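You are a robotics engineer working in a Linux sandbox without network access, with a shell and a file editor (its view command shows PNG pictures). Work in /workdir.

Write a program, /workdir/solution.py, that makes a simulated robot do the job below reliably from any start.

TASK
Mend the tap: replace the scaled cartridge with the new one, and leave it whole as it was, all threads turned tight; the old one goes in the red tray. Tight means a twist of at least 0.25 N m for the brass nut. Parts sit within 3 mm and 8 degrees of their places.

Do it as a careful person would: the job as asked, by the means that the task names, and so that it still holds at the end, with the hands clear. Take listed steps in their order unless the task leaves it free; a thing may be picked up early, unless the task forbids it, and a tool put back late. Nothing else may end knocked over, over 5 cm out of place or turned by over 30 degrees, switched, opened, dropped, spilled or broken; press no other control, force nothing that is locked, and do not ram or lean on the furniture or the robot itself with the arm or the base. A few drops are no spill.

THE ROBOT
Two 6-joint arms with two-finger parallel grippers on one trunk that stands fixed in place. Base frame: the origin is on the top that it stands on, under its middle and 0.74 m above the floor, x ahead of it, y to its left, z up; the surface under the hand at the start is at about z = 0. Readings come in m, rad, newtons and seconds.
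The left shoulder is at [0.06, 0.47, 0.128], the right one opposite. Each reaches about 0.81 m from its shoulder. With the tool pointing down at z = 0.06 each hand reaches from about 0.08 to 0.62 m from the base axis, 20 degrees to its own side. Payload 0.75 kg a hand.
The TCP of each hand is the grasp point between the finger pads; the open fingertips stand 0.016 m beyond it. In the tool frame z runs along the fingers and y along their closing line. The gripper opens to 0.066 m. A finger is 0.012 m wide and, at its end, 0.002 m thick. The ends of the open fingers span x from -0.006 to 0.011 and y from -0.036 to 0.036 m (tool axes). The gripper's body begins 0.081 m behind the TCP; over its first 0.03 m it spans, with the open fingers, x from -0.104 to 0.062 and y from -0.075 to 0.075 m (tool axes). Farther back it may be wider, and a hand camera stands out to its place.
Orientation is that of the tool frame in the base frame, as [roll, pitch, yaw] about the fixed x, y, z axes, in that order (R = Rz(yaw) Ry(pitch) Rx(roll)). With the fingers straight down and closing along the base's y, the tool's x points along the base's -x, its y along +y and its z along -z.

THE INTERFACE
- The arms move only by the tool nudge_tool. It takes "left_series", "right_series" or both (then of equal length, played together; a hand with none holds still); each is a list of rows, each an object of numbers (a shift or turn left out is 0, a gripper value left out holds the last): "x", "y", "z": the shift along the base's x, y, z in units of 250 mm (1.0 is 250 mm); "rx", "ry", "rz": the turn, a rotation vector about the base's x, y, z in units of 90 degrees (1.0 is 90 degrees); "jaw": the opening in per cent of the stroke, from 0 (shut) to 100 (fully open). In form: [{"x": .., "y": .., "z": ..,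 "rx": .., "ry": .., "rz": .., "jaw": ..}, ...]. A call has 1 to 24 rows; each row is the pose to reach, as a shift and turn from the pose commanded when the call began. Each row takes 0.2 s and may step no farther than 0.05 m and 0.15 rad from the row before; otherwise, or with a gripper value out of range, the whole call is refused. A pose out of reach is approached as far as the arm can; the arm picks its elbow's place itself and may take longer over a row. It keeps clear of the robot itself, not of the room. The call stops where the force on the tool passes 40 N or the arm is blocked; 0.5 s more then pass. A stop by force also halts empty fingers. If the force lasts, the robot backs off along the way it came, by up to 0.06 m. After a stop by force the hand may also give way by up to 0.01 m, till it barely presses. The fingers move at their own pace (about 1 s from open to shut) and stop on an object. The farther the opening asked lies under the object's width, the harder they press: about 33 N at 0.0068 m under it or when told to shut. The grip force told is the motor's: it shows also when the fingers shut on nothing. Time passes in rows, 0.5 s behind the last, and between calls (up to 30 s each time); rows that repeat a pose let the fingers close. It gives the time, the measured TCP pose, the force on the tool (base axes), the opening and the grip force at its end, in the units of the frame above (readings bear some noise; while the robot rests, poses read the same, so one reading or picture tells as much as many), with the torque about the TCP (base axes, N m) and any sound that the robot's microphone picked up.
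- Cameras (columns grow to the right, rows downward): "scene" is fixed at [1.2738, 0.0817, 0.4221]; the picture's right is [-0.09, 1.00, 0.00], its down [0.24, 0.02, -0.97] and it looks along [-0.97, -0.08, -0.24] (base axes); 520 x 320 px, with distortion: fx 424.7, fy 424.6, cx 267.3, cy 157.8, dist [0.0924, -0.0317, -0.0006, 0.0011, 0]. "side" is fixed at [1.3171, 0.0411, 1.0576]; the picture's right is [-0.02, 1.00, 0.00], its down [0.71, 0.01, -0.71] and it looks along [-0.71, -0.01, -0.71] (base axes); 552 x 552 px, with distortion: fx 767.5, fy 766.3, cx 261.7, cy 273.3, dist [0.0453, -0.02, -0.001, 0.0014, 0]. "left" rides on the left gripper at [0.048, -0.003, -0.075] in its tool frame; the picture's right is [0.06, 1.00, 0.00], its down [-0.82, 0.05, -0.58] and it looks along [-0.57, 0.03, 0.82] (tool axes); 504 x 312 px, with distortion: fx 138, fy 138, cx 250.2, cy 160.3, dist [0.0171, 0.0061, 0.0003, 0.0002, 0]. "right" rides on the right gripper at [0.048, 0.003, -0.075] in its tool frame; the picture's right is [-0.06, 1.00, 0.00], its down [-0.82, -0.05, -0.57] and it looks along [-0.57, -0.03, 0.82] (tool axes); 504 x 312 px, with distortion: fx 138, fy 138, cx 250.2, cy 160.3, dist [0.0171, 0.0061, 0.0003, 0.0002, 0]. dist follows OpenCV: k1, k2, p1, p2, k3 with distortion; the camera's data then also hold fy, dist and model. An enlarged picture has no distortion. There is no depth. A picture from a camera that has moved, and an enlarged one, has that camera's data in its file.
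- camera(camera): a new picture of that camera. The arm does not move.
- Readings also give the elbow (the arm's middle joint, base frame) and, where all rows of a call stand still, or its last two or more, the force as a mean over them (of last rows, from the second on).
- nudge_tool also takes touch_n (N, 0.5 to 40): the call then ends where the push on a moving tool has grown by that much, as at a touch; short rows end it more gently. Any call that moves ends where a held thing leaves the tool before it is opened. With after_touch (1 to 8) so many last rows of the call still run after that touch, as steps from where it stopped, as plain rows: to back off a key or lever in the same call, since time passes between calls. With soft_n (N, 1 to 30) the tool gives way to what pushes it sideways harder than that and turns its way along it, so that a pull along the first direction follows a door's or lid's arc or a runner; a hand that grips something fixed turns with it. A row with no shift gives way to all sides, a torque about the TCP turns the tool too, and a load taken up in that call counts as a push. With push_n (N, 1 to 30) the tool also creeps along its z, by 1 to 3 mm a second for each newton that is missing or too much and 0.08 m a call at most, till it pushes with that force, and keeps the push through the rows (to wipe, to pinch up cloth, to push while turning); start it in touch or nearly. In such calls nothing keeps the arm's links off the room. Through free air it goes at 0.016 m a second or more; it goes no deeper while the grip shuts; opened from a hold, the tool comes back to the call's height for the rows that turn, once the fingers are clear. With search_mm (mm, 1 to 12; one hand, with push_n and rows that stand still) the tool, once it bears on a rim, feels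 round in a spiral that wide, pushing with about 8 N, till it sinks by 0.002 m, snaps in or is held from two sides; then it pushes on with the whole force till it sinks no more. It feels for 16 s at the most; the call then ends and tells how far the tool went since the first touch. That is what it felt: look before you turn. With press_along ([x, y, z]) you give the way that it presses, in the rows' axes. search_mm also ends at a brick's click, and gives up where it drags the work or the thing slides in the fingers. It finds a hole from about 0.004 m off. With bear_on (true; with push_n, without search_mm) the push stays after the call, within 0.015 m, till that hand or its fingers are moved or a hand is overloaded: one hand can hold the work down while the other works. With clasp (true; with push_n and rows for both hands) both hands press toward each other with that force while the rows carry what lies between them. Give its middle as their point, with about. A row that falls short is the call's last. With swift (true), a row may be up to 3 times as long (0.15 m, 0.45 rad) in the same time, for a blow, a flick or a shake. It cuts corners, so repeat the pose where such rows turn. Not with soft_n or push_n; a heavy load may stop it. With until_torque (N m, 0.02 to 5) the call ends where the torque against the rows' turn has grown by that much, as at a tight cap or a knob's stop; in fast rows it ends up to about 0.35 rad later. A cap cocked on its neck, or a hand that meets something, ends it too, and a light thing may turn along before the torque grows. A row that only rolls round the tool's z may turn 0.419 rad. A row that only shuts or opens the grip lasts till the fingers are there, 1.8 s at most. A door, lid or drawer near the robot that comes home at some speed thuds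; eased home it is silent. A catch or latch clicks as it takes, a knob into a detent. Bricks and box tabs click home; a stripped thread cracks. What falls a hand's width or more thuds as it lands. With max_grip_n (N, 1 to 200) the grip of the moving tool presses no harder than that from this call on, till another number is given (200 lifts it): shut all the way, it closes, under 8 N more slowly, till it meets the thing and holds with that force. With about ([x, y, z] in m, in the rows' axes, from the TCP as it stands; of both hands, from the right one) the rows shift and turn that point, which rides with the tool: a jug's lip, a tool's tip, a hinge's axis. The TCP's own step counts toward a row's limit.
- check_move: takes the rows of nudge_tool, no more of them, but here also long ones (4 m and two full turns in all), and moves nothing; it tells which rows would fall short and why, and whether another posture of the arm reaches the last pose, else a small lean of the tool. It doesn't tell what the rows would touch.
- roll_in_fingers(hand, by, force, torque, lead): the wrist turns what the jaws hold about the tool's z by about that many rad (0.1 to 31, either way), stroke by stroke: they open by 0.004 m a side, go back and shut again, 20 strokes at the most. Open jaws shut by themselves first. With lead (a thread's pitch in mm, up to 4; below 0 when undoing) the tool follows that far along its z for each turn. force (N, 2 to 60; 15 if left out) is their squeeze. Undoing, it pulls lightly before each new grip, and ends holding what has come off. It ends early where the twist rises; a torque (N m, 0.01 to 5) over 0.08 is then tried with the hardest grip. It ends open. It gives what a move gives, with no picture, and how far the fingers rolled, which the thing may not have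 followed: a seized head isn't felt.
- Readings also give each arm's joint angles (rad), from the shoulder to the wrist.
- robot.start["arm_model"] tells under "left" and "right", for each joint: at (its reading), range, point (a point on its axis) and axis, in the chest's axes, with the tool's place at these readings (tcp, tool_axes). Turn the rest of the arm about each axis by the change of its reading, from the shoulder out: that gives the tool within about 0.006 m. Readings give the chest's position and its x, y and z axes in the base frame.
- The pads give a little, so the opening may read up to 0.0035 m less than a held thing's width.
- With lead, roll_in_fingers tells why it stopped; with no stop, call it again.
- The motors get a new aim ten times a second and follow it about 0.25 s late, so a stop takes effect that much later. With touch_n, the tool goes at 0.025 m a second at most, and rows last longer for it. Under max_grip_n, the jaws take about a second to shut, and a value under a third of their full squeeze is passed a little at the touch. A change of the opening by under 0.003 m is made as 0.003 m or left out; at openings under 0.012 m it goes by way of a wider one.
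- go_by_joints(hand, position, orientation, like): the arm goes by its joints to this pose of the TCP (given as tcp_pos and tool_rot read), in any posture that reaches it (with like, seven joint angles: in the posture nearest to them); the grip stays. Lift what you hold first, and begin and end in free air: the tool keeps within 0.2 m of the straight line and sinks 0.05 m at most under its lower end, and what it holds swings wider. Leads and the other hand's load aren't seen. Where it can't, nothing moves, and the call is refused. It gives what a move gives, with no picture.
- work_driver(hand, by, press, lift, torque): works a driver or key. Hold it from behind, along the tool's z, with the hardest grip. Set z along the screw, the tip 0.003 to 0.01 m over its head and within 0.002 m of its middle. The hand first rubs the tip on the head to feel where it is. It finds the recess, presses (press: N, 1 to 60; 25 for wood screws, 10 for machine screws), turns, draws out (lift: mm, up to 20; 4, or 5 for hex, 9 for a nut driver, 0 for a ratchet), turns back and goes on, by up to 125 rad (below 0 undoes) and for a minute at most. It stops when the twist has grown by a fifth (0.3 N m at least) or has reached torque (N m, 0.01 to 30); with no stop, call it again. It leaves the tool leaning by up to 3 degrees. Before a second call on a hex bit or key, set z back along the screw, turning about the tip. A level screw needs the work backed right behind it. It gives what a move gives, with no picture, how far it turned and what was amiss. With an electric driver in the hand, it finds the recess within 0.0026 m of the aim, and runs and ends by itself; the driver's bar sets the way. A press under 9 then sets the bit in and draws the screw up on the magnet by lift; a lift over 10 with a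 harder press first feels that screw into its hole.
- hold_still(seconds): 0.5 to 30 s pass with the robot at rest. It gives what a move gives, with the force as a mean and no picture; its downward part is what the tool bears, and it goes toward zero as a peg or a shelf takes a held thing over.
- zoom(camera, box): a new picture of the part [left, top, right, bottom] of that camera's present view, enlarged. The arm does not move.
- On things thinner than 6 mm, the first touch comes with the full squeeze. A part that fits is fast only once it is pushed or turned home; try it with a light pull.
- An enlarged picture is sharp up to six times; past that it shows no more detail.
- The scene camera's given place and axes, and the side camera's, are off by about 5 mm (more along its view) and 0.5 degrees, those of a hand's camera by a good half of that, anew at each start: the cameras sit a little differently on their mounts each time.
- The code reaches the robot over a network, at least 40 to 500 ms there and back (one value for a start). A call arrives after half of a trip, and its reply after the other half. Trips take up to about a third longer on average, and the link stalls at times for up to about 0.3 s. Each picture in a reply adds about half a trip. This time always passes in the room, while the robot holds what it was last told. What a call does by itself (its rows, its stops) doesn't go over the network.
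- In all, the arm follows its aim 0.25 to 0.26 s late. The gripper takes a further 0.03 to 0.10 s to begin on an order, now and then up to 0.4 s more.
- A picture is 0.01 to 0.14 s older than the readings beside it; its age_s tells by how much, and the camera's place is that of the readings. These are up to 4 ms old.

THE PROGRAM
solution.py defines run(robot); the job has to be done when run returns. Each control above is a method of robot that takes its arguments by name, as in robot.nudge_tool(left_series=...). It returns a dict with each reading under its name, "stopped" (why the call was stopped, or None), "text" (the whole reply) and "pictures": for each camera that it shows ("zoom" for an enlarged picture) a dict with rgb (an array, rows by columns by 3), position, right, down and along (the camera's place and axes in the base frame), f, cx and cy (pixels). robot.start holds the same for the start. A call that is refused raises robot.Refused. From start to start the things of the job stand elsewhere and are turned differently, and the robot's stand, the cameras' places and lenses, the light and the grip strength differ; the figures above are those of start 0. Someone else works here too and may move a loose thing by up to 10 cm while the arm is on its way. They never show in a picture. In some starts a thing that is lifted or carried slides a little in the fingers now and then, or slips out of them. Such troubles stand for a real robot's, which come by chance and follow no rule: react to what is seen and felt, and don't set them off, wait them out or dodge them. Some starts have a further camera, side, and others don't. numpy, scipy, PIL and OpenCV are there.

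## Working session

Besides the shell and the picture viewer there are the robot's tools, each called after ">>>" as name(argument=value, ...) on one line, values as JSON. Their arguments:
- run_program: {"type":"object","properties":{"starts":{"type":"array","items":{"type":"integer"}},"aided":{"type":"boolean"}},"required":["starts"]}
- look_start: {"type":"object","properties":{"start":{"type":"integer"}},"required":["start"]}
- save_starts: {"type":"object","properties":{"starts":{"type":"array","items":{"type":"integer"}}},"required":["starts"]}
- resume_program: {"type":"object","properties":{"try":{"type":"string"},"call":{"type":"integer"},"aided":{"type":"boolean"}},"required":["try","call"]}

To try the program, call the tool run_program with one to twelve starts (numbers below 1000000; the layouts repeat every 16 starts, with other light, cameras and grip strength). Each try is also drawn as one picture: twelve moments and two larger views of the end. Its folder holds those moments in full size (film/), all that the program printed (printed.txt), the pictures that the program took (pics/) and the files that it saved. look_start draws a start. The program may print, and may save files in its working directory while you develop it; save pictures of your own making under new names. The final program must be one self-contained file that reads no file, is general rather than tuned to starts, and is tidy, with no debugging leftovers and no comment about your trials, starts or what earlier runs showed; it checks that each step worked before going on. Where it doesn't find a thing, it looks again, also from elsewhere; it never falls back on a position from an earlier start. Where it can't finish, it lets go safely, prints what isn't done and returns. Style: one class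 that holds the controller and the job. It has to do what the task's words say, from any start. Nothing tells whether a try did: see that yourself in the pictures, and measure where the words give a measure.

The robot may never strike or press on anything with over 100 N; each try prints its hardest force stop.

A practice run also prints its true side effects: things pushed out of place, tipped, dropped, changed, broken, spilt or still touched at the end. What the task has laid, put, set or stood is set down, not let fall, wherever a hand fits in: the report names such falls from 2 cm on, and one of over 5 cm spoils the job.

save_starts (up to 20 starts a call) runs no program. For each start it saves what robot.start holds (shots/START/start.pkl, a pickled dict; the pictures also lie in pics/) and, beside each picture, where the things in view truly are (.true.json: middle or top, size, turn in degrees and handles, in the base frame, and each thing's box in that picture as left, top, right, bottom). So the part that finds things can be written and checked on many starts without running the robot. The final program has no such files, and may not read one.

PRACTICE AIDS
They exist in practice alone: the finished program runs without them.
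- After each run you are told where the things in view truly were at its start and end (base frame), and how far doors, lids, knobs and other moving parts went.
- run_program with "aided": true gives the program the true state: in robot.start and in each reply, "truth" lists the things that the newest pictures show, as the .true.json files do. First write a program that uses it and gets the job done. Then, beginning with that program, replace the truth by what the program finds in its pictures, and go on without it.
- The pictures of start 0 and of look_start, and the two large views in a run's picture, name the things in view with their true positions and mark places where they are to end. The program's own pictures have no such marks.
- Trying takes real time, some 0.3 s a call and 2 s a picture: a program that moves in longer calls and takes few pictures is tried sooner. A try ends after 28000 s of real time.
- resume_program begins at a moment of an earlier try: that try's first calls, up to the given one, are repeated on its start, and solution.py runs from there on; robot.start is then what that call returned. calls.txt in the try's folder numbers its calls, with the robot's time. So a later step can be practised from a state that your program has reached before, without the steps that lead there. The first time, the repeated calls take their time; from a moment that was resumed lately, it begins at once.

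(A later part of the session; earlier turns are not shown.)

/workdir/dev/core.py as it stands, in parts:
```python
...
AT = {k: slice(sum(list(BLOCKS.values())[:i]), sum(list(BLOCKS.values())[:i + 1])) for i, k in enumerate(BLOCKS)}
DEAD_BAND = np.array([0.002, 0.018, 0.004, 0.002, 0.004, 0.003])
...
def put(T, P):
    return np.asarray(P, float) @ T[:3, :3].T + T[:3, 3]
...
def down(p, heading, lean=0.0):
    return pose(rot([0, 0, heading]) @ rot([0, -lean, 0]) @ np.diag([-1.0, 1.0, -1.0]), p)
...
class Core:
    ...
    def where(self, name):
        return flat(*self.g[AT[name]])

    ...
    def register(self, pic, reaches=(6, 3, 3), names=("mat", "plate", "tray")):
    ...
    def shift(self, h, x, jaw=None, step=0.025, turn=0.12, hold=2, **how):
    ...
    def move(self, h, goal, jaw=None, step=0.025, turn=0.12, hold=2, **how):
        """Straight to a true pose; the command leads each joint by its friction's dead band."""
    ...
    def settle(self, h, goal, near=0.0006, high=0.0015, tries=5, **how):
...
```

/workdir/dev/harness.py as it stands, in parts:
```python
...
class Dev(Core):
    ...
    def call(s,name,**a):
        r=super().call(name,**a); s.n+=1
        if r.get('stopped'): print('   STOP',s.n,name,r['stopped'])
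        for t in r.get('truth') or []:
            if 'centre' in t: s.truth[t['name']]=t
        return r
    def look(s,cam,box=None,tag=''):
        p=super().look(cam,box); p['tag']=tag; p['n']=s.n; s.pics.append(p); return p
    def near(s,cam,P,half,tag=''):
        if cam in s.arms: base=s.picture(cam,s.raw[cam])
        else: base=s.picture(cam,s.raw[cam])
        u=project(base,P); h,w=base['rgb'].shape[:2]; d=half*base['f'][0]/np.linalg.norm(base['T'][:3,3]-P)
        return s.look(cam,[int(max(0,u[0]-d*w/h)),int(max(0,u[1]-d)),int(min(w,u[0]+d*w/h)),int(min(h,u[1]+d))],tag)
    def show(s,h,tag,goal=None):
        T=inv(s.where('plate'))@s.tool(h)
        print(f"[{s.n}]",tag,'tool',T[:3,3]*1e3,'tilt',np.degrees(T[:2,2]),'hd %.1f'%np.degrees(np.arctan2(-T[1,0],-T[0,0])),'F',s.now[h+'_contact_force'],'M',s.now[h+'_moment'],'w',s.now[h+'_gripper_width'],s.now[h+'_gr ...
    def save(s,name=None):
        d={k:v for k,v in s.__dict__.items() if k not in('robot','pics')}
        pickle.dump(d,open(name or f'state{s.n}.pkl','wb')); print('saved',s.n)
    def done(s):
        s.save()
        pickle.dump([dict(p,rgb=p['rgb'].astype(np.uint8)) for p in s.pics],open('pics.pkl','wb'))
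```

View /workdir/v/a.png

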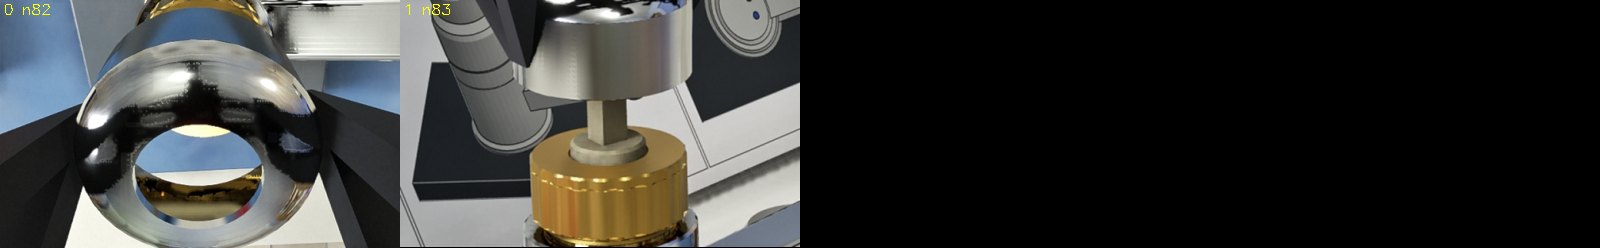

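```bash
cd /workdir && ls . dev runs && wc -l dev/core.py dev/harness.py && cat dev/core.py
```

```text
.:
dev
grid.py
mont.py
pics
runs
shots
solution.py
start0
v
vw.py

dev:
__pycache__
base.py
core.py
edge.py
geo.py
harness.py
t1.py
t2.py
t3.py
t4.py
t5.py

runs:
002_start0
004_start0
005_start0
005_start5
006_start0
007_start0
008_start21
008_start5
008_start6
009_start0
010_start0
011_start0
  346 dev/core.py
   39 dev/harness.py
  385 total
import numpy as np
import cv2
from scipy.ndimage import gaussian_filter1d
from scipy.spatial.transform import Rotation

UP = np.array([0.0, 0.0, 1.0])
MAT_Z = 0.008
# length, width, foot, top, edge radius, step between samples
BOXES = {"mat": (0.5, 0.22, 0.0, 0.008, 0.001, 0.008),
         "plate": (0.14, 0.11, 0.008, 0.024, 0.0015, 0.004),
         "tray": (0.095, 0.1155, 0.008, 0.028, 0.0015, 0.005)}
BLOCKS = dict(left=6, right=6, left_eye=6, right_eye=6, scene=6, side=6, mat=3, plate=3, tray=3, jitter=6)
AT = {k: slice(sum(list(BLOCKS.values())[:i]), sum(list(BLOCKS.values())[:i + 1])) for i, k in enumerate(BLOCKS)}
DEAD_BAND = np.array([0.002, 0.018, 0.004, 0.002, 0.004, 0.003])
STATES = sum(BLOCKS.values())


def unit(v):
    return v / np.maximum(np.linalg.norm(v, axis=-1, keepdims=True), 1e-12)
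def rot(v):
    return cv2.Rodrigues(np.asarray(v, float))[0]
def rotvec(R):
    return Rotation.from_matrix(R).as_rotvec()
def pose(R=np.eye(3), p=(0, 0, 0)):
    T = np.eye(4)
    T[:3, :3], T[:3, 3] = R, p
    return T
def inv(T):
    return pose(T[:3, :3].T, -T[:3, :3].T @ T[:3, 3])
def put(T, P):
    return np.asarray(P, float) @ T[:3, :3].T + T[:3, 3]
def flat(x, y, yaw, z=0.0):
    return pose(rot([0, 0, yaw]), [x, y, z])
def nudged(T, x):
    return pose(rot(x[3:]) @ T[:3, :3], T[:3, 3] + x[:3])
def gap(A, B):
    return np.r_[B[:3, 3] - A[:3, 3], rotvec(B[:3, :3] @ A[:3, :3].T)]
def down(p, heading, lean=0.0):
    return pose(rot([0, 0, heading]) @ rot([0, -lean, 0]) @ np.diag([-1.0, 1.0, -1.0]), p)
def rigid(axes, p):
    u, _, vt = np.linalg.svd(np.array(axes, float).T)
    return pose(u @ vt, p)
def wrap(a, period=2 * np.pi):
    return (a + period / 2) % period - period / 2
def twists(T):
    """Shifts along and turns about the axes of T, as columns (shift at the origin, turn)."""
    R, p = T[:3, :3], T[:3, 3]
    return np.block([[R, np.cross(p, R.T).T], [np.zeros((3, 3)), R]])


def project(pic, P):
    Q = put(inv(pic["T"]), P)
    z = np.maximum(Q[..., 2], 1e-4)
    x, y = Q[..., 0] / z, Q[..., 1] / z
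    k1, k2, p1, p2, k3 = pic["dist"]
    r = np.minimum(x * x + y * y, pic["field"])
    g = 1 + k1 * r + k2 * r * r + k3 * r ** 3
    x, y = x * g + 2 * p1 * x * y + p2 * (r + 2 * x * x), y * g + p1 * (r + 2 * y * y) + 2 * p2 * x * y
    return np.stack([x, y], -1) * pic["f"] + pic["c"]
def rays(pic, uv):
    seen = (np.asarray(uv, float) - pic["c"]) / pic["f"]
    xy = cv2.undistortPoints(seen.reshape(-1, 1, 2), np.eye(3), pic["dist"]).reshape(seen.shape)
    return unit(np.concatenate([xy, np.ones_like(xy[..., :1])], -1) @ pic["T"][:3, :3].T)
def on_level(pic, uv, z):
    d, eye = rays(pic, uv), pic["T"][:3, 3]
    return eye + d * ((z - eye[2]) / d[..., 2])[..., None]
def sample(image, uv, how=cv2.INTER_LINEAR):
    uv = uv.astype(np.float32)
    return cv2.remap(image, uv[..., 0], uv[..., 1], how, borderMode=cv2.BORDER_REPLICATE)
def inside(pic, uv, margin=1):
    h, w = pic["rgb"].shape[:2]
    return (uv[..., 0] > margin) & (uv[..., 0] < w - 1 - margin) & (uv[..., 1] > margin) & (uv[..., 1] < h - 1 - margin)
def paint(mask, pic, P):
    P = np.asarray(P, float)
    P = P[put(inv(pic["T"]), P)[:, 2] > 0.002]
    if len(P) > 2:
        cv2.fillConvexPoly(mask, cv2.convexHull(np.clip(project(pic, P), -3000, 3000).round().astype(np.int32)), 1)
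def circle(r, z, n=24):
    a = np.arange(n) * 2 * np.pi / n
    return np.stack([r * np.cos(a), r * np.sin(a), np.full(n, z)], 1)
def corners(x, y, z):
    return np.array([[a, b, c] for a in x for b in y for c in z], float)


def box_edges(name, eye):
    sx, sy, foot, top, r, step = BOXES[name]
    rows = []
    for k, (n, half, length) in enumerate((([1, 0, 0], sx / 2, sy), ([-1, 0, 0], sx / 2, sy),
                                           ([0, 1, 0], sy / 2, sx), ([0, -1, 0], sy / 2, sx))):
        n = np.array(n, float)
        t = np.cross(UP, n)
        z = foot + r if eye @ n > half else top - r
        for s in np.linspace(0.01 - length / 2, length / 2 - 0.01, int(length / step)):
            rows.append(np.r_[n * (half - r) + t * s + z * UP, t, n, r, k])
    return np.array(rows)
def limb(E, T, eye):
    P, t, out = put(T, E[:, :3]), E[:, 3:6] @ T[:3, :3].T, E[:, 6:9] @ T[:3, :3].T
    m = unit(np.cross(t, P - eye))
    m *= np.where((m * out).sum(1) < 0, -1, 1)[:, None]
    return P + m * E[:, 9:10], t, m
def blueness(v): return v[..., 2] - v[..., 0]
def redness(v): return v[..., 0] - v[..., 1]
def light(v): return v.mean(-1)
def edge_score(kind, a, b):
    if kind == "mat":
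        return np.minimum(blueness(a) - blueness(b) - 0.2, light(b) - light(a)) * (redness(b) < 0.3) * (blueness(a) > 0.25)
    if kind == "plate":
        return (blueness(b) - blueness(a) - 0.12) * (redness(a) < 0.15) * (light(a) < light(b) + 0.3) * (blueness(b) > 0.3)
    if kind == "tray":
        return (redness(a) - redness(b) - 0.3) * (redness(a) > 0.3)
    if kind == "dark":
        return light(b) - light(a) - 0.3
def find_edges(pic, E, T, kind, reach, mask=None):
    P, t, m = limb(E, T, pic["T"][:3, 3])
    u = project(pic, P)
    along = unit(project(pic, P + 1e-4 * t) - u)
    n = along[:, ::-1] * [1, -1]
    n *= np.sign((n * (project(pic, P + 1e-4 * m) - u)).sum(1))[:, None]
    s = np.arange(-reach - 4, reach + 4.01, 0.5)
    uv = u[:, None] + s[:, None] * n[:, None]
    colour = sum(sample(pic["rgb"], uv + k * along[:, None]) for k in (-1, 0, 1)) / 3
    free = inside(pic, uv) & (put(inv(pic["T"]), P)[:, 2:] > 0.01)
    if mask is not None:
        free &= sample(mask, uv, cv2.INTER_NEAREST) == 0
    logs = gaussian_filter1d(np.log(colour + 12), 1.2, axis=1)
    free = free & np.roll(free, 5, 1) & np.roll(free, -5, 1) & (np.abs(s) <= reach)
    score = edge_score(kind, np.roll(logs, 5, 1), np.roll(logs, -5, 1)) * free * np.maximum(1 - 0.5 * (s / reach) ** 2, 0)
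    i, j = np.arange(len(E)), score.argmax(1)
    found = score[i, j] > 0.05
    j = j.clip(8, len(s) - 9)
    near = colour[i[:, None], j[:, None] + np.arange(-8, 9)]
    way = {"plate": np.array([-1.0, 0, 1])}.get(kind)
    way = (near[:, -3:].mean(1) - near[:, :3].mean(1))[:, None] if way is None else way
    slope = gaussian_filter1d((near * way).sum(-1), 1.3, axis=1, order=1, mode="nearest")
    k = slope[:, 1:-1].argmax(1) + 1
    y0, y1, y2 = slope[i, k - 1], slope[i, k], slope[i, k + 1]
    offset = s[j] + 0.5 * (k - 8 + (0.5 * (y0 - y2) / np.minimum(y0 - 2 * y1 + y2, -1e-9)).clip(-1, 1))
    return E[found], (u + offset[:, None] * n)[found], n[found], int(free[:, len(s) // 2].sum())
def edge_errors(pic, E, T, u, n):
    P = limb(E, T, pic["T"][:3, 3])[0]
    at = project(pic, P)
    a = np.stack([((project(pic, P + 1e-5 * d) - at) * n).sum(1) / 1e-5 for d in np.eye(3)], 1)
    return ((at - u) * n).sum(1), np.hstack([a, np.cross(P, a)])
def edge_weights(E, r, spread, bias=0.25):
    run = E[:, 10].astype(int)
    return 1 / (1 + (r / (1.5 * spread)) ** 2) / (spread ** 2 + np.bincount(run)[run] * bias ** 2 / 2)


class Core:
    def __init__(self, robot):
        self.robot, self.now = robot, robot.start
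        self.arms = {h: self.arm_geometry(h) for h in ("left", "right")}
        self.g = np.zeros(STATES)
        sd = np.zeros(STATES)
        self.mount = {}
        for h in ("left", "right"):
            sd[AT[h]] = [0.03, 0.02, 0.03, 0.06, 0.05, 0.02]
            sd[AT[h + "_eye"]] = [0.002] * 3 + [0.005] * 3
            raw = robot.start["pictures"][h]
            self.mount[h] = inv(self.read_pose(h)) @ rigid([raw["right"], raw["down"], raw["along"]], raw["position"])
        for c in ("scene", "side"):
            sd[AT[c]] = [0.005, 0.005, 0.01] + [0.008] * 3
        for b in BOXES:
            sd[AT[b]] = [0.02, 0.02, 0.05]
        self.C = np.diag(sd ** 2)
        self.lag = {h: np.zeros(6) for h in self.arms}
        self.last_q = {h: self.joints(h) for h in self.arms}

    def arm_geometry(self, h):
        model = self.now["arm_model"][h]
        chest = pose(np.array(self.now["chest axes"]).T, self.now["chest position"])
        live = [i for i, a in enumerate(model["axis"]) if np.linalg.norm(a) > 0.5]
        return dict(live=live, at=np.array(model["at"])[live], range=np.array(model["range"])[live],
                    points=put(chest, np.array(model["point"])[live]),
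                    axes=unit(np.array(model["axis"])[live] @ chest[:3, :3].T),
                    tool=chest @ rigid(model["tool_axes"], model["tcp"]))
    def forward(self, h, q):
        arm, T, points, axes = self.arms[h], np.eye(4), [], []
        for p, a, turn in zip(arm["points"], arm["axes"], q - arm["at"]):
            points.append(put(T, p))
            axes.append(T[:3, :3] @ a)
            R = rot(a * turn)
            T = T @ pose(R, p - R @ p)
        return T @ arm["tool"], np.array(points), np.array(axes)
    def inverse(self, h, goal, q):
        q = np.array(q, float)
        for _ in range(40):
            T, points, axes = self.forward(h, q)
            error = gap(T, goal)
            if np.abs(error).max() < 2e-5:
                return q
            J = np.vstack([np.cross(axes, T[:3, 3] - points).T, axes.T])
            step = np.linalg.solve(J.T @ J + 1e-6 * np.eye(6), J.T @ error)
            q += step * min(1, 0.3 / np.abs(step).max())
        return None
    def read_pose(self, h):
        return pose(Rotation.from_euler("xyz", self.now[h + "_tool_rot"]).as_matrix(), self.now[h + "_tcp_pos"])
    def joints(self, h):
        q = np.array(self.now[h + "_joint angles"])[self.arms[h]["live"]]
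        fine = self.inverse(h, self.read_pose(h), q)
        return q if fine is None or np.abs(fine - q).max() > 0.05 else fine
    def tool(self, h):
        return self.forward(h, self.joints(h) + self.g[AT[h]])[0]
    def where(self, name):
        return flat(*self.g[AT[name]])

    def call(self, name, **args):
        reply = getattr(self.robot, name)(**args)
        if "right_tcp_pos" in reply:
            self.now = reply
        return reply
    def picture(self, camera, raw):
        rgb = np.asarray(raw["rgb"], np.float32)
        f, c = np.array([raw["f"], raw.get("fy", raw["f"])]), np.array([raw["cx"], raw["cy"]]) - 0.5
        pic = dict(camera=camera, rgb=rgb, f=f, c=c, dist=np.array(raw.get("dist", np.zeros(5)), float),
                   field=1.3 * ((np.maximum(c, rgb.shape[1::-1] - c) / f) ** 2).sum(),
                   given=rigid([raw["right"], raw["down"], raw["along"]], raw["position"]))
        if camera in self.arms:
            q = self.joints(camera)
            pic.update(q=q, width=self.now[camera + "_gripper_width"])
        self.place_camera(pic, self.g)
        return pic
    def look(self, camera, box=None):
        reply = self.call("camera", camera=camera) if box is None else self.call("zoom", camera=camera, box=box)
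        return self.picture(camera, next(iter(reply["pictures"].values())))
    def place_camera(self, pic, g):
        c, moves = pic["camera"], np.zeros((6, STATES))
        if c in self.arms:
            tool, points, axes = self.forward(c, pic["q"] + g[AT[c]])
            pic["tool"] = tool = nudged(tool, g[AT["jitter"]])
            eye = g[AT[c + "_eye"]]
            pic["T"] = tool @ self.mount[c] @ pose(rot(eye[3:]), eye[:3])
            moves[:, AT[c]] = np.vstack([np.cross(points, axes).T, axes.T])
            moves[:, AT["jitter"]] = twists(pose(p=tool[:3, 3]))
            moves[:, AT[c + "_eye"]] = twists(pic["T"])
        else:
            pic["T"] = pic["given"] @ pose(rot(g[AT[c]][3:]), g[AT[c]][:3])
            moves[:, AT[c]] = twists(pic["T"])
        return moves
    def hidden(self, pic):
        mask = np.zeros(pic["rgb"].shape[:2], np.uint8)
        tap = self.where("plate")
        paint(mask, pic, put(tap, np.vstack([circle(0.034, 0.024), circle(0.03, 0.15)])))
        paint(mask, pic, put(tap, corners([0, 0.128], [-0.018, 0.018], [0.045, 0.09])))
        paint(mask, pic, put(tap, corners([0, 0.098], [-0.014, 0.014], [0.13, 0.16])))
        if "tool" in pic:
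            w = pic["width"] / 2
            finger = np.array([[0.008, w - 0.002, 0.018], [0.008, w + 0.004, 0.018], [0.014, w + 0.02, -0.03],
                               [0.018, w + 0.045, -0.06], [-0.06, w + 0.07, -0.1], [-0.06, w - 0.002, -0.1],
                               [-0.008, w - 0.002, 0.018]])
            for side in (-1, 1):
                paint(mask, pic, put(pic["tool"], finger * [1, side, 1]))
        return mask
    def register(self, pic, reaches=(6, 3, 3), names=("mat", "plate", "tray")):
        c = pic["camera"]
        g0, C = self.g.copy(), self.C.copy()
        C[AT["jitter"], AT["jitter"]] = np.diag([0.0004] * 3 + [0.001] * 3) ** 2
        if c in self.arms:
            moved = np.abs(pic["q"] - self.last_q[c])[:5].sum()
            C[AT[c], AT[c]] += np.eye(6) * 0.002 ** 2 * moved
            self.last_q[c] = pic["q"]
        g = g0.copy()
        for reach in reaches:
            self.place_camera(pic, g)
            mask = self.hidden(pic)
            found = {}
            for name in names:
                T = flat(*g[AT[name]])
                found[name] = find_edges(pic, box_edges(name, put(inv(T), pic["T"][:3, 3])), T, name, reach, mask)
            for k in range(3):
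                moves = self.place_camera(pic, g)
                H, b, fits = np.zeros((STATES, STATES)), np.zeros(STATES), {}
                for name, (E, u, n, seen) in found.items():
                    if len(E) < 6:
                        continue
                    T = flat(*g[AT[name]])
                    r, A = edge_errors(pic, E, T, u, n)
                    J = -A @ moves
                    J[:, AT[name]] += A @ twists(pose(p=T[:3, 3]))[:, [0, 1, 5]]
                    w = edge_weights(E, r, max(0.4, reach / (3 + 3 * k) - 0.3), 0.6 if name == "tray" else 0.25)
                    H += J.T @ (J * w[:, None])
                    b += J.T @ (w * (J @ (g - g0) - r))
                    fits[name] = (int((np.abs(r) < 1).sum()), seen)
                after = np.linalg.solve(np.eye(STATES) + C @ H, C)
                g = g0 + after @ b
        self.place_camera(pic, g)
        pic["fits"], pic["found"], pic["jitter"] = fits, found, g[AT["jitter"]].copy()
        g[AT["jitter"]] = 0
        after[AT["jitter"], :] = after[:, AT["jitter"]] = 0
        self.g, self.C = g, (after + after.T) / 2
        return fits

    def rows(self, steps, jaw=None):
        rows = [dict(zip(("x", "y", "z", "rx", "ry", "rz"), map(float, s / np.r_[[0.25] * 3, [np.pi / 2] * 3]))) for s in steps]
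        return rows if jaw is None else [dict(row, jaw=float(np.clip(jaw / 0.066 * 100, 0, 100))) for row in rows]
    def shift(self, h, x, jaw=None, step=0.025, turn=0.12, hold=2, **how):
        x = np.r_[x, np.zeros(6 - len(x))]
        n = max(1, int(np.ceil(max(np.linalg.norm(x[:3]) / step, np.linalg.norm(x[3:]) / turn))))
        parts = int(np.ceil(n / (24 - hold)))
        n = int(np.ceil(n / parts))
        for _ in range(parts):
            steps = [x * min(i, n) / n / parts for i in range(1, n + hold + 1)]
            reply = self.call("nudge_tool", **{h + "_series": self.rows(steps, jaw)}, **how)
            if reply["stopped"]:
                break
        return reply["stopped"]
    def move(self, h, goal, jaw=None, step=0.025, turn=0.12, hold=2, **how):
        """Straight to a true pose; the command leads each joint by its friction's dead band."""
        start = self.tool(h)
        x = gap(start, goal)
        n = max(1, int(np.ceil(max(np.linalg.norm(x[:3]) / step, np.linalg.norm(x[3:]) / turn))))
        n = int(np.ceil(1.4 * n)) if n > 1 else 1
        parts = int(np.ceil(n / (22 - hold)))
        for part in range(parts):
            aim = nudged(start, x * (part + 1) / parts)
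            stop = self.follow(h, aim, int(np.ceil(n / parts)), jaw, hold, how)
            if stop:
                return stop
    def follow(self, h, goal, n, jaw, hold, how):
        start, offset, q0 = self.tool(h), self.g[AT[h]], self.joints(h)
        x, q, lag = gap(start, goal), q0, self.lag[h]
        base, steps, leads = self.forward(h, q0 + lag)[0], [], []
        for i in range(1, n + 1):
            to = self.inverse(h, nudged(start, x * np.sin(np.pi / 2 * i / n)), q + offset)
            if to is None:
                raise RuntimeError("out of reach")
            lag = np.clip(lag + (to - offset - q) * DEAD_BAND / 0.001, -DEAD_BAND, DEAD_BAND)
            q = to - offset
            steps.append(gap(base, self.forward(h, q + lag)[0]))
        if np.linalg.norm(steps[0][:3]) > 0.045 or np.linalg.norm(steps[0][3:]) > 0.14:
            steps.insert(0, steps[0] / 2)
        stop = self.call("nudge_tool", **{h + "_series": self.rows(steps + steps[-1:] * hold, jaw)}, **how)["stopped"]
        end = self.joints(h)
        dragged = (end - q0) * np.sign(lag) > 0.004
        self.lag[h] = np.zeros(6) if stop else np.where(dragged, lag, np.clip(q + lag - end, -DEAD_BAND, DEAD_BAND))
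        return stop
    def settle(self, h, goal, near=0.0006, high=0.0015, tries=5, **how):
        for i in range(tries):
            error = gap(self.tool(h), goal)
            if np.linalg.norm(error[:2]) < near and abs(error[2]) < high and np.linalg.norm(error[3:]) < 0.012:
                break
            stop = self.move(h, goal, **how)
            if self.verbose: print('      settle',gap(self.tool(h),goal)*1e3,self.lag[h]*1e3)
            if stop:
                return stop
    verbose=False
```

```bash
cd /workdir && cat dev/harness.py && cat solution.py && cat vw.py grid.py
```

```text
import pickle, numpy as np, cv2
from core import *
np.set_printoptions(precision=1,suppress=True,linewidth=170)
class Dev(Core):
    def __init__(s,robot,load=None):
        if load:
            s.__dict__.update(pickle.load(open(load,'rb'))); s.robot=robot; s.pics=[]
            if 'right_tcp_pos' in robot.start: s.now=robot.start
            return
        s.n=0; s.pics=[]; s.truth={}
        super().__init__(robot)
        tr={t['name']:t for t in robot.start['truth'] if 'centre' in t}; yaw=np.radians(tr['tap body']['yaw'])
        for k,n in (('mat','blue work mat'),('plate','cover dome'),('tray','red tray')): s.g[AT[k]]=tr[n]['centre'][:2]+[yaw]
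        T=s.where('plate'); s.g[AT['mat']][:2]=put(T,[.015,-.005,0])[:2]
        for k in('mat','plate'): s.C[AT[k],AT[k]]=np.diag([.0003,.0003,.001])**2
        s.C[AT['tray'],AT['tray']]=np.diag([.001,.001,.005])**2
        s.truth=tr
    def call(s,name,**a):
        r=super().call(name,**a); s.n+=1
        if r.get('stopped'): print('   STOP',s.n,name,r['stopped'])
        for t in r.get('truth') or []:
            if 'centre' in t: s.truth[t['name']]=t
        return r
    def look(s,cam,box=None,tag=''):
        p=super().look(cam,box); p['tag']=tag; p['n']=s.n; s.pics.append(p); return p
    def near(s,cam,P,half,tag=''):
        if cam in s.arms: base=s.picture(cam,s.raw[cam])
        else: base=s.picture(cam,s.raw[cam])
        u=project(base,P); h,w=base['rgb'].shape[:2]; d=half*base['f'][0]/np.linalg.norm(base['T'][:3,3]-P)
        return s.look(cam,[int(max(0,u[0]-d*w/h)),int(max(0,u[1]-d)),int(min(w,u[0]+d*w/h)),int(min(h,u[1]+d))],tag)
    def show(s,h,tag,goal=None):
        T=inv(s.where('plate'))@s.tool(h)
        print(f"[{s.n}]",tag,'tool',T[:3,3]*1e3,'tilt',np.degrees(T[:2,2]),'hd %.1f'%np.degrees(np.arctan2(-T[1,0],-T[0,0])),'F',s.now[h+'_contact_force'],'M',s.now[h+'_moment'],'w',s.now[h+'_gripper_width'],s.now[h+'_grasp_force'],s.now.get('stopped') or '', ' '.join(l for l in s.now['text'].split('\n') if not l.startswith(('left_','right_','chest','t:','right joints','left joints'))))
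    def save(s,name=None):
        d={k:v for k,v in s.__dict__.items() if k not in('robot','pics')}
        pickle.dump(d,open(name or f'state{s.n}.pkl','wb')); print('saved',s.n)
    def done(s):
        s.save()
        pickle.dump([dict(p,rgb=p['rgb'].astype(np.uint8)) for p in s.pics],open('pics.pkl','wb'))
import sys; sys.path.insert(0,'/workdir/dev')
from harness import *
def run(robot):
    b=Dev(robot,'/workdir/runs/010_start0/state73.pkl'); h='right'
    try:
        T=b.where('plate'); c=T[:3,3]; yaw=b.g[AT['plate']][2]; P=lambda x,y,z:put(T,[x,y,z]); hd=yaw-np.pi/2
        b.shift(h,[0,0,0],jaw=0,hold=6); b.show(h,'grip'); z0=b.tool(h)[2,3]
        for i in range(6):
            b.shift(h,[0,0,.004]); b.show(h,'pull'); print(b.truth['cover dome']['centre'],b.truth['tap body']['centre'])
        b.move(h,down(P(0,0,.168),hd),step=.005); b.show(h,'up'); b.look(h,[180,100,320,190]); b.near('scene',P(0,0,.12),.04)
        b.move(h,down(P(0,.04,.17),hd)); b.show(h,'a'); b.move(h,down(P(-.3,.06,.17),hd));b.show(h,'b');  zt=z0-.088
        b.settle(h,down(P(-.3,.06,zt+.015),hd)); b.show(h,'over %.4f'%zt); b.look(h)
        b.shift(h,[0,0,-.04],step=.003,touch_n=5); b.show(h,'touch'); print(b.now['text'][-300:])
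        b.shift(h,[0,0,0],jaw=.066,hold=6); b.show(h,'open'); b.move(h,down(P(-.3,.06,.1),hd));b.show(h,'up'); b.look(h,[180,70,320,160]); b.near('side',P(-.3,.06,.02),.04); print(b.truth['cover dome'])
        b.move(h,down(P(-.3,.06,.17),hd)); b.move(h,down(P(0,.03,.17),hd)); b.settle(h,down(P(0,0,.16),hd)); b.register(b.look(h)); b.look(h,[200,100,300,165]); b.near('scene',P(0,0,.11),.035); b.near('side',P(0,0,.11),.035)
        b.settle(h,down(P(0,0,.138),hd)); b.settle(h,down(P(0,0,.113),hd)); b.show(h,'nut'); b.register(b.look(h)); b.look(h,[180,100,320,190])
        b.save()
        r=b.call('roll_in_fingers',hand=h,by=-25,force=15,lead=-1.5); b.show(h,'roll'); b.look(h); b.near('scene',P(0,0,.11),.035); print(b.truth['brass nut'],b.truth['tap body'])
    finally: b.done()
import sys,glob,pickle,cv2,numpy as np
# vw.py run cols width [slice or indices]
run=sorted(glob.glob('/workdir/runs/'+sys.argv[1]+'*'))[-1]; P=pickle.load(open(run+'/pics.pkl','rb')); cols=int(sys.argv[2]); W=int(sys.argv[3])
idx=list(range(len(P)))
if len(sys.argv)>4: idx=eval('idx[%s]'%sys.argv[4]) if ':' in sys.argv[4] else [idx[int(a)] for a in sys.argv[4].split(',')]
ims=[]
for i in idx:
    im=P[i]['rgb']; s=W/im.shape[1]; im=cv2.resize(im,None,fx=s,fy=s,interpolation=cv2.INTER_CUBIC if s>1 else cv2.INTER_AREA)
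    cv2.putText(im,f"{i} n{P[i]['n']} {P[i].get('tag','')}",(3,14),0,.5,(255,255,0),1); ims.append(im)
rows=[]
for k in range(0,len(ims),cols):
    r=ims[k:k+cols]; H=max(i.shape[0] for i in r); r=np.hstack([np.pad(i,((0,H-i.shape[0]),(0,0),(0,0))) for i in r]); rows.append(np.pad(r,((0,0),(0,max(0,W*cols-r.shape[1])),(0,0)))[:,:W*cols])
cv2.imwrite('/workdir/v/a.png',np.vstack(rows)[:,:,::-1]); print(run,len(P))
import sys,cv2,numpy as np,os
# usage: grid.py out cols scale files...
out,cols,sc=sys.argv[1],int(sys.argv[2]),float(sys.argv[3])
ims=[]
for f in sys.argv[4:]:
    im=cv2.imread(f); im=cv2.resize(im,None,fx=sc,fy=sc,interpolation=cv2.INTER_CUBIC if sc>1 else cv2.INTER_AREA)
    cv2.putText(im,os.path.basename(f)[:-4],(3,14),0,0.5,(0,255,255),1); ims.append(im)
H=max(i.shape[0] for i in ims); W=max(i.shape[1] for i in ims)
ims=[np.pad(i,((0,H-i.shape[0]),(0,W-i.shape[1]),(0,0))) for i in ims]
while len(ims)%cols: ims.append(ims[0]*0)
cv2.imwrite(out,np.vstack([np.hstack(ims[i:i+cols]) for i in range(0,len(ims),cols)]))
```

View /workdir/start0/pics/000_side.png

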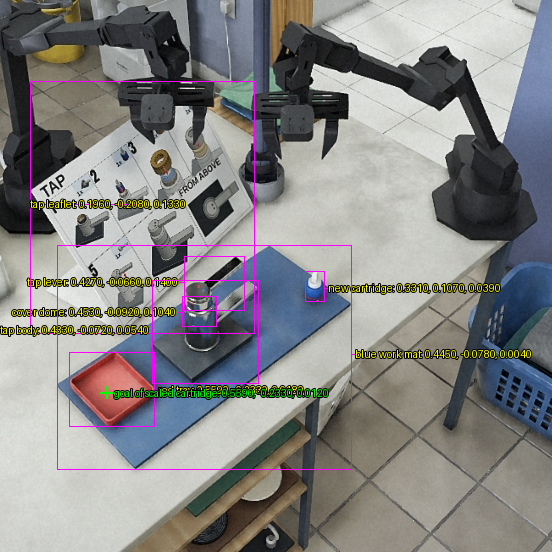

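View /workdir/start0/pics/000_scene.png

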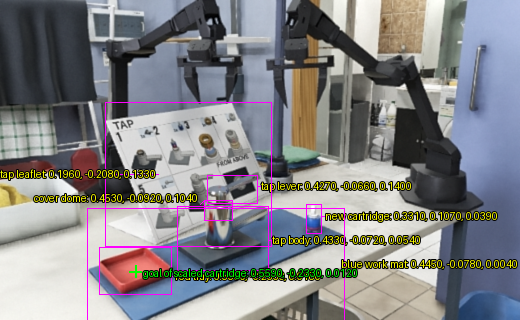

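```bash
cd /workdir && ls runs/011_start0 runs/011_start0/* | head -60; tail -20 runs/011_start0/calls.txt; cat runs/011_start0/printed.txt | cut -c1-260
```

```text
runs/011_start0/calls.txt
runs/011_start0/film.png
runs/011_start0/pics.pkl
runs/011_start0/printed.txt
runs/011_start0/solution.py
runs/011_start0/state84.pkl

runs/011_start0:
calls.txt
film
film.png
pics
pics.pkl
printed.txt
solution.py
state84.pkl

runs/011_start0/film:
00_57s.png
01_62s.png
02_68s.png
03_80s.png
04_85s.png
05_92s.png
06_99s.png
07_106s.png
08_116s.png
09_132s.png
10_140s.png
11_140s.png

runs/011_start0/pics:
094_zoom.json
094_zoom.png
105_zoom.json
105_zoom.png
106_zoom.json
106_zoom.png
65 110.6 s nudge_tool
66 111.0 s camera
67 111.7 s zoom
68 115.9 s nudge_tool
69 117.5 s nudge_tool
70 119.4 s nudge_tool
71 119.8 s camera
72 120.5 s zoom
73 121.1 s zoom
74 123.9 s nudge_tool
75 125.5 s nudge_tool
76 127.1 s nudge_tool
77 128.6 s nudge_tool
78 130.2 s nudge_tool
79 131.8 s nudge_tool
80 133.3 s nudge_tool
81 136.4 s nudge_tool
82 137.0 s zoom
83 137.6 s zoom
84 139.8 s nudge_tool
[74] grip tool [ -0.7   0.5 112.3] tilt [ 0.5 -0.2] hd -89.7 F [1.1, 2.6, -0.1] M [-0.02, 0.05, -0.01] w 0.0552 32.9  stops so far: 2
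[75] pull tool [ -0.4   0.8 114.6] tilt [ 0.5 -0. ] hd -89.7 F [-1.7, -1.5, -3.3] M [0.07, -0.04, 0.0] w 0.0552 32.4  stops so far: 2
[0.453, -0.092, 0.107] [0.434, -0.071, 0.054]
[76] pull tool [ -0.4   0.4 120. ] tilt [ 0.5 -0.1] hd -89.7 F [-2.4, -2.2, -2.3] M [0.07, -0.03, 0.03] w 0.0552 32.7  stops so far: 2
[0.453, -0.092, 0.112] [0.434, -0.071, 0.054]
[77] pull tool [ -0.4   0.5 124.5] tilt [ 0.5 -0.1] hd -89.6 F [-2.4, -2.4, -2.7] M [0.05, 0.0, 0.02] w 0.0552 32.7  stops so far: 2
[0.453, -0.092, 0.117] [0.434, -0.071, 0.054]
[78] pull tool [ -0.4  -0.1 131.4] tilt [ 0.5 -0.6] hd -89.6 F [-3.2, -3.6, -2.8] M [0.09, -0.04, 0.0] w 0.0552 32.6  stops so far: 2
[0.453, -0.091, 0.124] [0.434, -0.071, 0.054]
[79] pull tool [ -0.6   0.1 134.9] tilt [ 0.5 -0.5] hd -89.5 F [-3.6, -2.6, -2.1] M [0.05, -0.05, 0.01] w 0.0552 33.2  stops so far: 2
[0.453, -0.092, 0.127] [0.434, -0.071, 0.054]
[80] pull tool [ -0.7  -0.3 142.6] tilt [ 0.5 -0.9] hd -89.5 F [-3.7, -4.7, -1.7] M [0.08, -0.06, -0.02] w 0.0552 33.2  stops so far: 2
[0.454, -0.091, 0.135] [0.434, -0.071, 0.054]
[81] up tool [ -0.8  -1.2 163.2] tilt [-0.3  0.7] hd -90.3 F [-2.3, -4.3, -2.0] M [0.0, -0.03, 0.02] w 0.0552 33.2  stops so far: 2
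[84] a tool [ -0.5  38.3 169.8] tilt [-0.   0.1] hd -89.7 F [4.6, 4.8, 1.2] M [-0.1, 0.06, -0.04] w 0.0552 32.7  stops so far: 2
saved 84
Traceback (most recent call last):
  File "solution.py", line 11, in run
    b.move(h,down(P(0,.04,.17),hd)); b.show(h,'a'); b.move(h,down(P(-.3,.06,.17),hd));b.show(h,'b');  zt=z0-.088
                                                    ~~~~~~^^^^^^^^^^^^^^^^^^^^^^^^^^^
  File "/workdir/dev/core.py", line 316, in move
    stop = self.follow(h, aim, int(np.ceil(n / parts)), jaw, hold, how)
  File "/workdir/dev/core.py", line 326, in follow
    raise RuntimeError("out of reach")
RuntimeError: out of reach
```

```bash
cd /workdir && cat > solution.py <<'EOF'
import sys; sys.path.insert(0,'/workdir/dev')
from harness import *
def run(robot):
    b=Dev(robot,'/workdir/runs/011_start0/state84.pkl'); h='right'
    try:
        T=b.where('plate'); c=T[:3,3]; yaw=b.g[AT['plate']][2]; P=lambda x,y,z:put(T,[x,y,z]); hd=yaw-np.pi/2
        z0=.1123; zt=z0-.088+.008; X,Y=-.095,.085
        b.move(h,down(P(X,Y,.16),hd));b.show(h,'b')
        b.move(h,down(P(X,Y,zt+.02),hd)); b.settle(h,down(P(X,Y,zt+.012),hd)); b.show(h,'over %.4f'%zt); b.look(h)
        b.shift(h,[0,0,-.04],step=.003,touch_n=5); b.show(h,'touch'); print(b.now['text'][-300:])
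        b.shift(h,[0,0,0],jaw=.066,hold=6); b.show(h,'open'); b.lag[h]=-DEAD_BAND*0; b.move(h,down(P(X,Y,.1),hd));b.show(h,'up'); b.look(h,[180,70,320,160]); b.near('side',P(X,Y,.02),.04); print(b.truth['cover dome'])
        b.move(h,down(P(X,Y,.17),hd)); b.move(h,down(P(0,.03,.17),hd)); b.settle(h,down(P(0,0,.16),hd)); b.register(b.look(h)); b.look(h,[200,100,300,165]); b.near('scene',P(0,0,.11),.035); b.near('side',P(0,0,.11),.035)
        b.settle(h,down(P(0,0,.138),hd)); b.settle(h,down(P(0,0,.116),hd)); b.show(h,'nut'); b.register(b.look(h)); b.look(h,[180,100,320,190]); b.near('scene',P(0,0,.11),.035)
        b.save()
        r=b.call('roll_in_fingers',hand=h,by=-6.28,force=15,lead=-1.5); b.show(h,'roll'); b.look(h); b.near('scene',P(0,0,.11),.035); print(b.truth['brass nut'],b.truth['tap body'])
        print(r['text'])
    finally: b.done()
EOF
```

```text
(no output)
```

>>> resume_program(try="011_start0", call=84, aided=true)

```text
start 0: the program ran to its end; ended at 228 s after 36 calls; force stops 0; side effects: none; picture: runs/012_start0/film.png
truly, at the start (base frame, m): new cartridge middle [0.331, 0.107, 0.039], turned 154.0 degrees; cover dome middle [0.453, -0.092, 0.104], turned 135.0 degrees; tap lever middle [0.427, -0.066, 0.14], turned 135.0 degrees; red tray top [0.559, -0.233, 0.012], turned 135.0 degrees; tap leaflet middle [0.196, -0.208, 0.133], turned 148.0 degrees; tap body middle [0.433, -0.072, 0.054], turned 135.0 degrees; blue work mat middle [0.445, -0.078, 0.004], turned 135.0 degrees; red tray middle [0.559, -0.233, 0.018], turned 135.0 degrees
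truly, at the end (base frame, m): new cartridge middle [0.331, 0.107, 0.039], turned 154.0 degrees; cover dome middle [0.46, -0.219, 0.024], turned 135.0 degrees; brass nut middle [0.453, -0.091, 0.102], turned 142.0 degrees; tap lever middle [0.287, -0.023, 0.026], turned 135.0 degrees; scaled cartridge middle [0.453, -0.091, 0.105], turned 135.0 degrees; red tray top [0.563, -0.235, 0.012], turned 137.0 degrees; tap body middle [0.434, -0.071, 0.054], turned 135.0 degrees; blue work mat middle [0.446, -0.078, 0.004], turned 135.0 degrees; red tray middle [0.563, -0.235, 0.018], turned 137.0 degrees; tap leaflet middle [0.197, -0.208, 0.133], turned 148.0 degrees; green draining board middle [0.349, -0.265, -0.138], turned 45.0 degrees; face disc middle [0.523, -0.003, -0.31], turned 45.0 degrees
1.2 -3.7  2.2  2.7] [  2.  -18.    4.    0.9  -4.    0.7]
      settle [ 1.1  0.3  1.2  0.4 -2.  -0.5] [ 1.4 10.6 -4.  -2.   4.  -3. ]
      settle [ 0.9  0.3 -4.1 -1.8  0.3 -3.5] [-0.2 18.  -4.  -2.   4.  -0. ]
      settle [-1.1 -1.5 -3.2 -9.6  8.1 -2.7] [-1.1 18.   4.  -2.  -4.   3. ]
      settle [ 1.3  2.2  3.7  9.1 -3.6  4.7] [-1.3 18.   4.  -2.   4.   3. ]
      settle [-0.5 -0.8 -0.9 -0.7  1.5 -1.8] [ -2.  -11.7   4.    2.   -4.   -3. ]
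      settle [-0.6 -0.8  1.2 -0.7  1.6 -2.3] [ -2.  -18.    4.    2.   -4.    2.1]
      settle [ 1.5  1.   1.5  6.7 -8.6  4. ] [ -2.  -18.    2.8   0.8   4.    3. ]
      settle [-0.1 -0.7 -0.6 -2.1  0.2 -2.6] [ -2.  -18.   -2.2  -2.   -4.   -3. ]
      settle [-0.3 -0.7  1.1 -5.8  3.8 -3.6] [ -2. -18.   4.  -2.  -4.   3.]
[114] nut tool [  0.3  -0.7 114.9] tilt [ 0.1 -0.4] hd -89.8 F [5.4, 5.0, 0.6] M [-0.02, 0.09, 0.0] w 0.066 0.0  stops so far: 2
saved 117
   STOP 118 roll_in_fingers it turns too hard, or the strokes slip, at about 1.32 N m
[118] roll tool [ 1.2 -0.7 96.6] tilt [-0.3  0.8] hd -10.0 F [-1.4, -0.9, 0.1] M [-0.01, -0.03, -0.01] w 0.066 0.0 it turns too hard, or the strokes slip, at about 1.32 N m stops so far: 2 fingers rolled: -0.541 strokes: 2 stopped: it turns too hard, or the strokes slip, at about 1.32 N m
{'name': 'brass nut', 'centre': [0.453, -0.091, 0.102], 'size': [0.05, 0.05, 0.02], 'yaw': 142.0, 'tilt': 0, 'foot_top_z': [0.092, 0.112]} {'name': 'tap body', 'centre': [0.434, -0.071, 0.054], 'size': [0.196, 0.11, 0.092], 'yaw': 135.0, 'tilt': 0, 'foot_top_z': [0.008, 0.1]}
t: 226.3
left_tcp_pos: [0.3323, 0.0947, 0.3107]
left_tool_rot: [3.124, 0.075, -2.925]
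left_contact_force: [0.0, -1.0, -0.9]
left_mean force: [-0.17, -0.05, 0.06]
left_moment: [0.02, 0.01, 0.01]
left_gripper_width: 0.066
left_grasp_force: 0.1
left_joint angles: [0.976, 0.531, 0.0, 0.504, -0.087, 2.093, 1.147]
left_elbow: [0.1739, 0.3022, 0.3571]
right_tcp_pos: [0.4538, -0.0854, 0.0953]
right_tool_rot: [-3.129, -0.073, -0.93]
right_contact_force: [-1.4, -0.9, 0.1]
right_mean force: [-1.88, -2.04, -1.24]
right_moment: [-0.01, -0.03, -0.01]
right_gripper_width: 0.066
right_grasp_force: 0.0
right_joint angles: [0.801, 0.763, 0.0, 0.84, -0.075, 1.541, -1.408]
right_elbow: [0.2339, -0.2898, 0.304]
chest position: [-0.0001, 0.0001, 0.1279]
chest axes: [[1.0, 0.0, 0.0], [0.0, 1.0, 0.0], [0.0, 0.0, 1.0]]
stops so far: 2
fingers rolled: -0.541
strokes: 2
stopped: it turns too hard, or the strokes slip, at about 1.32 N m
saved 120
```

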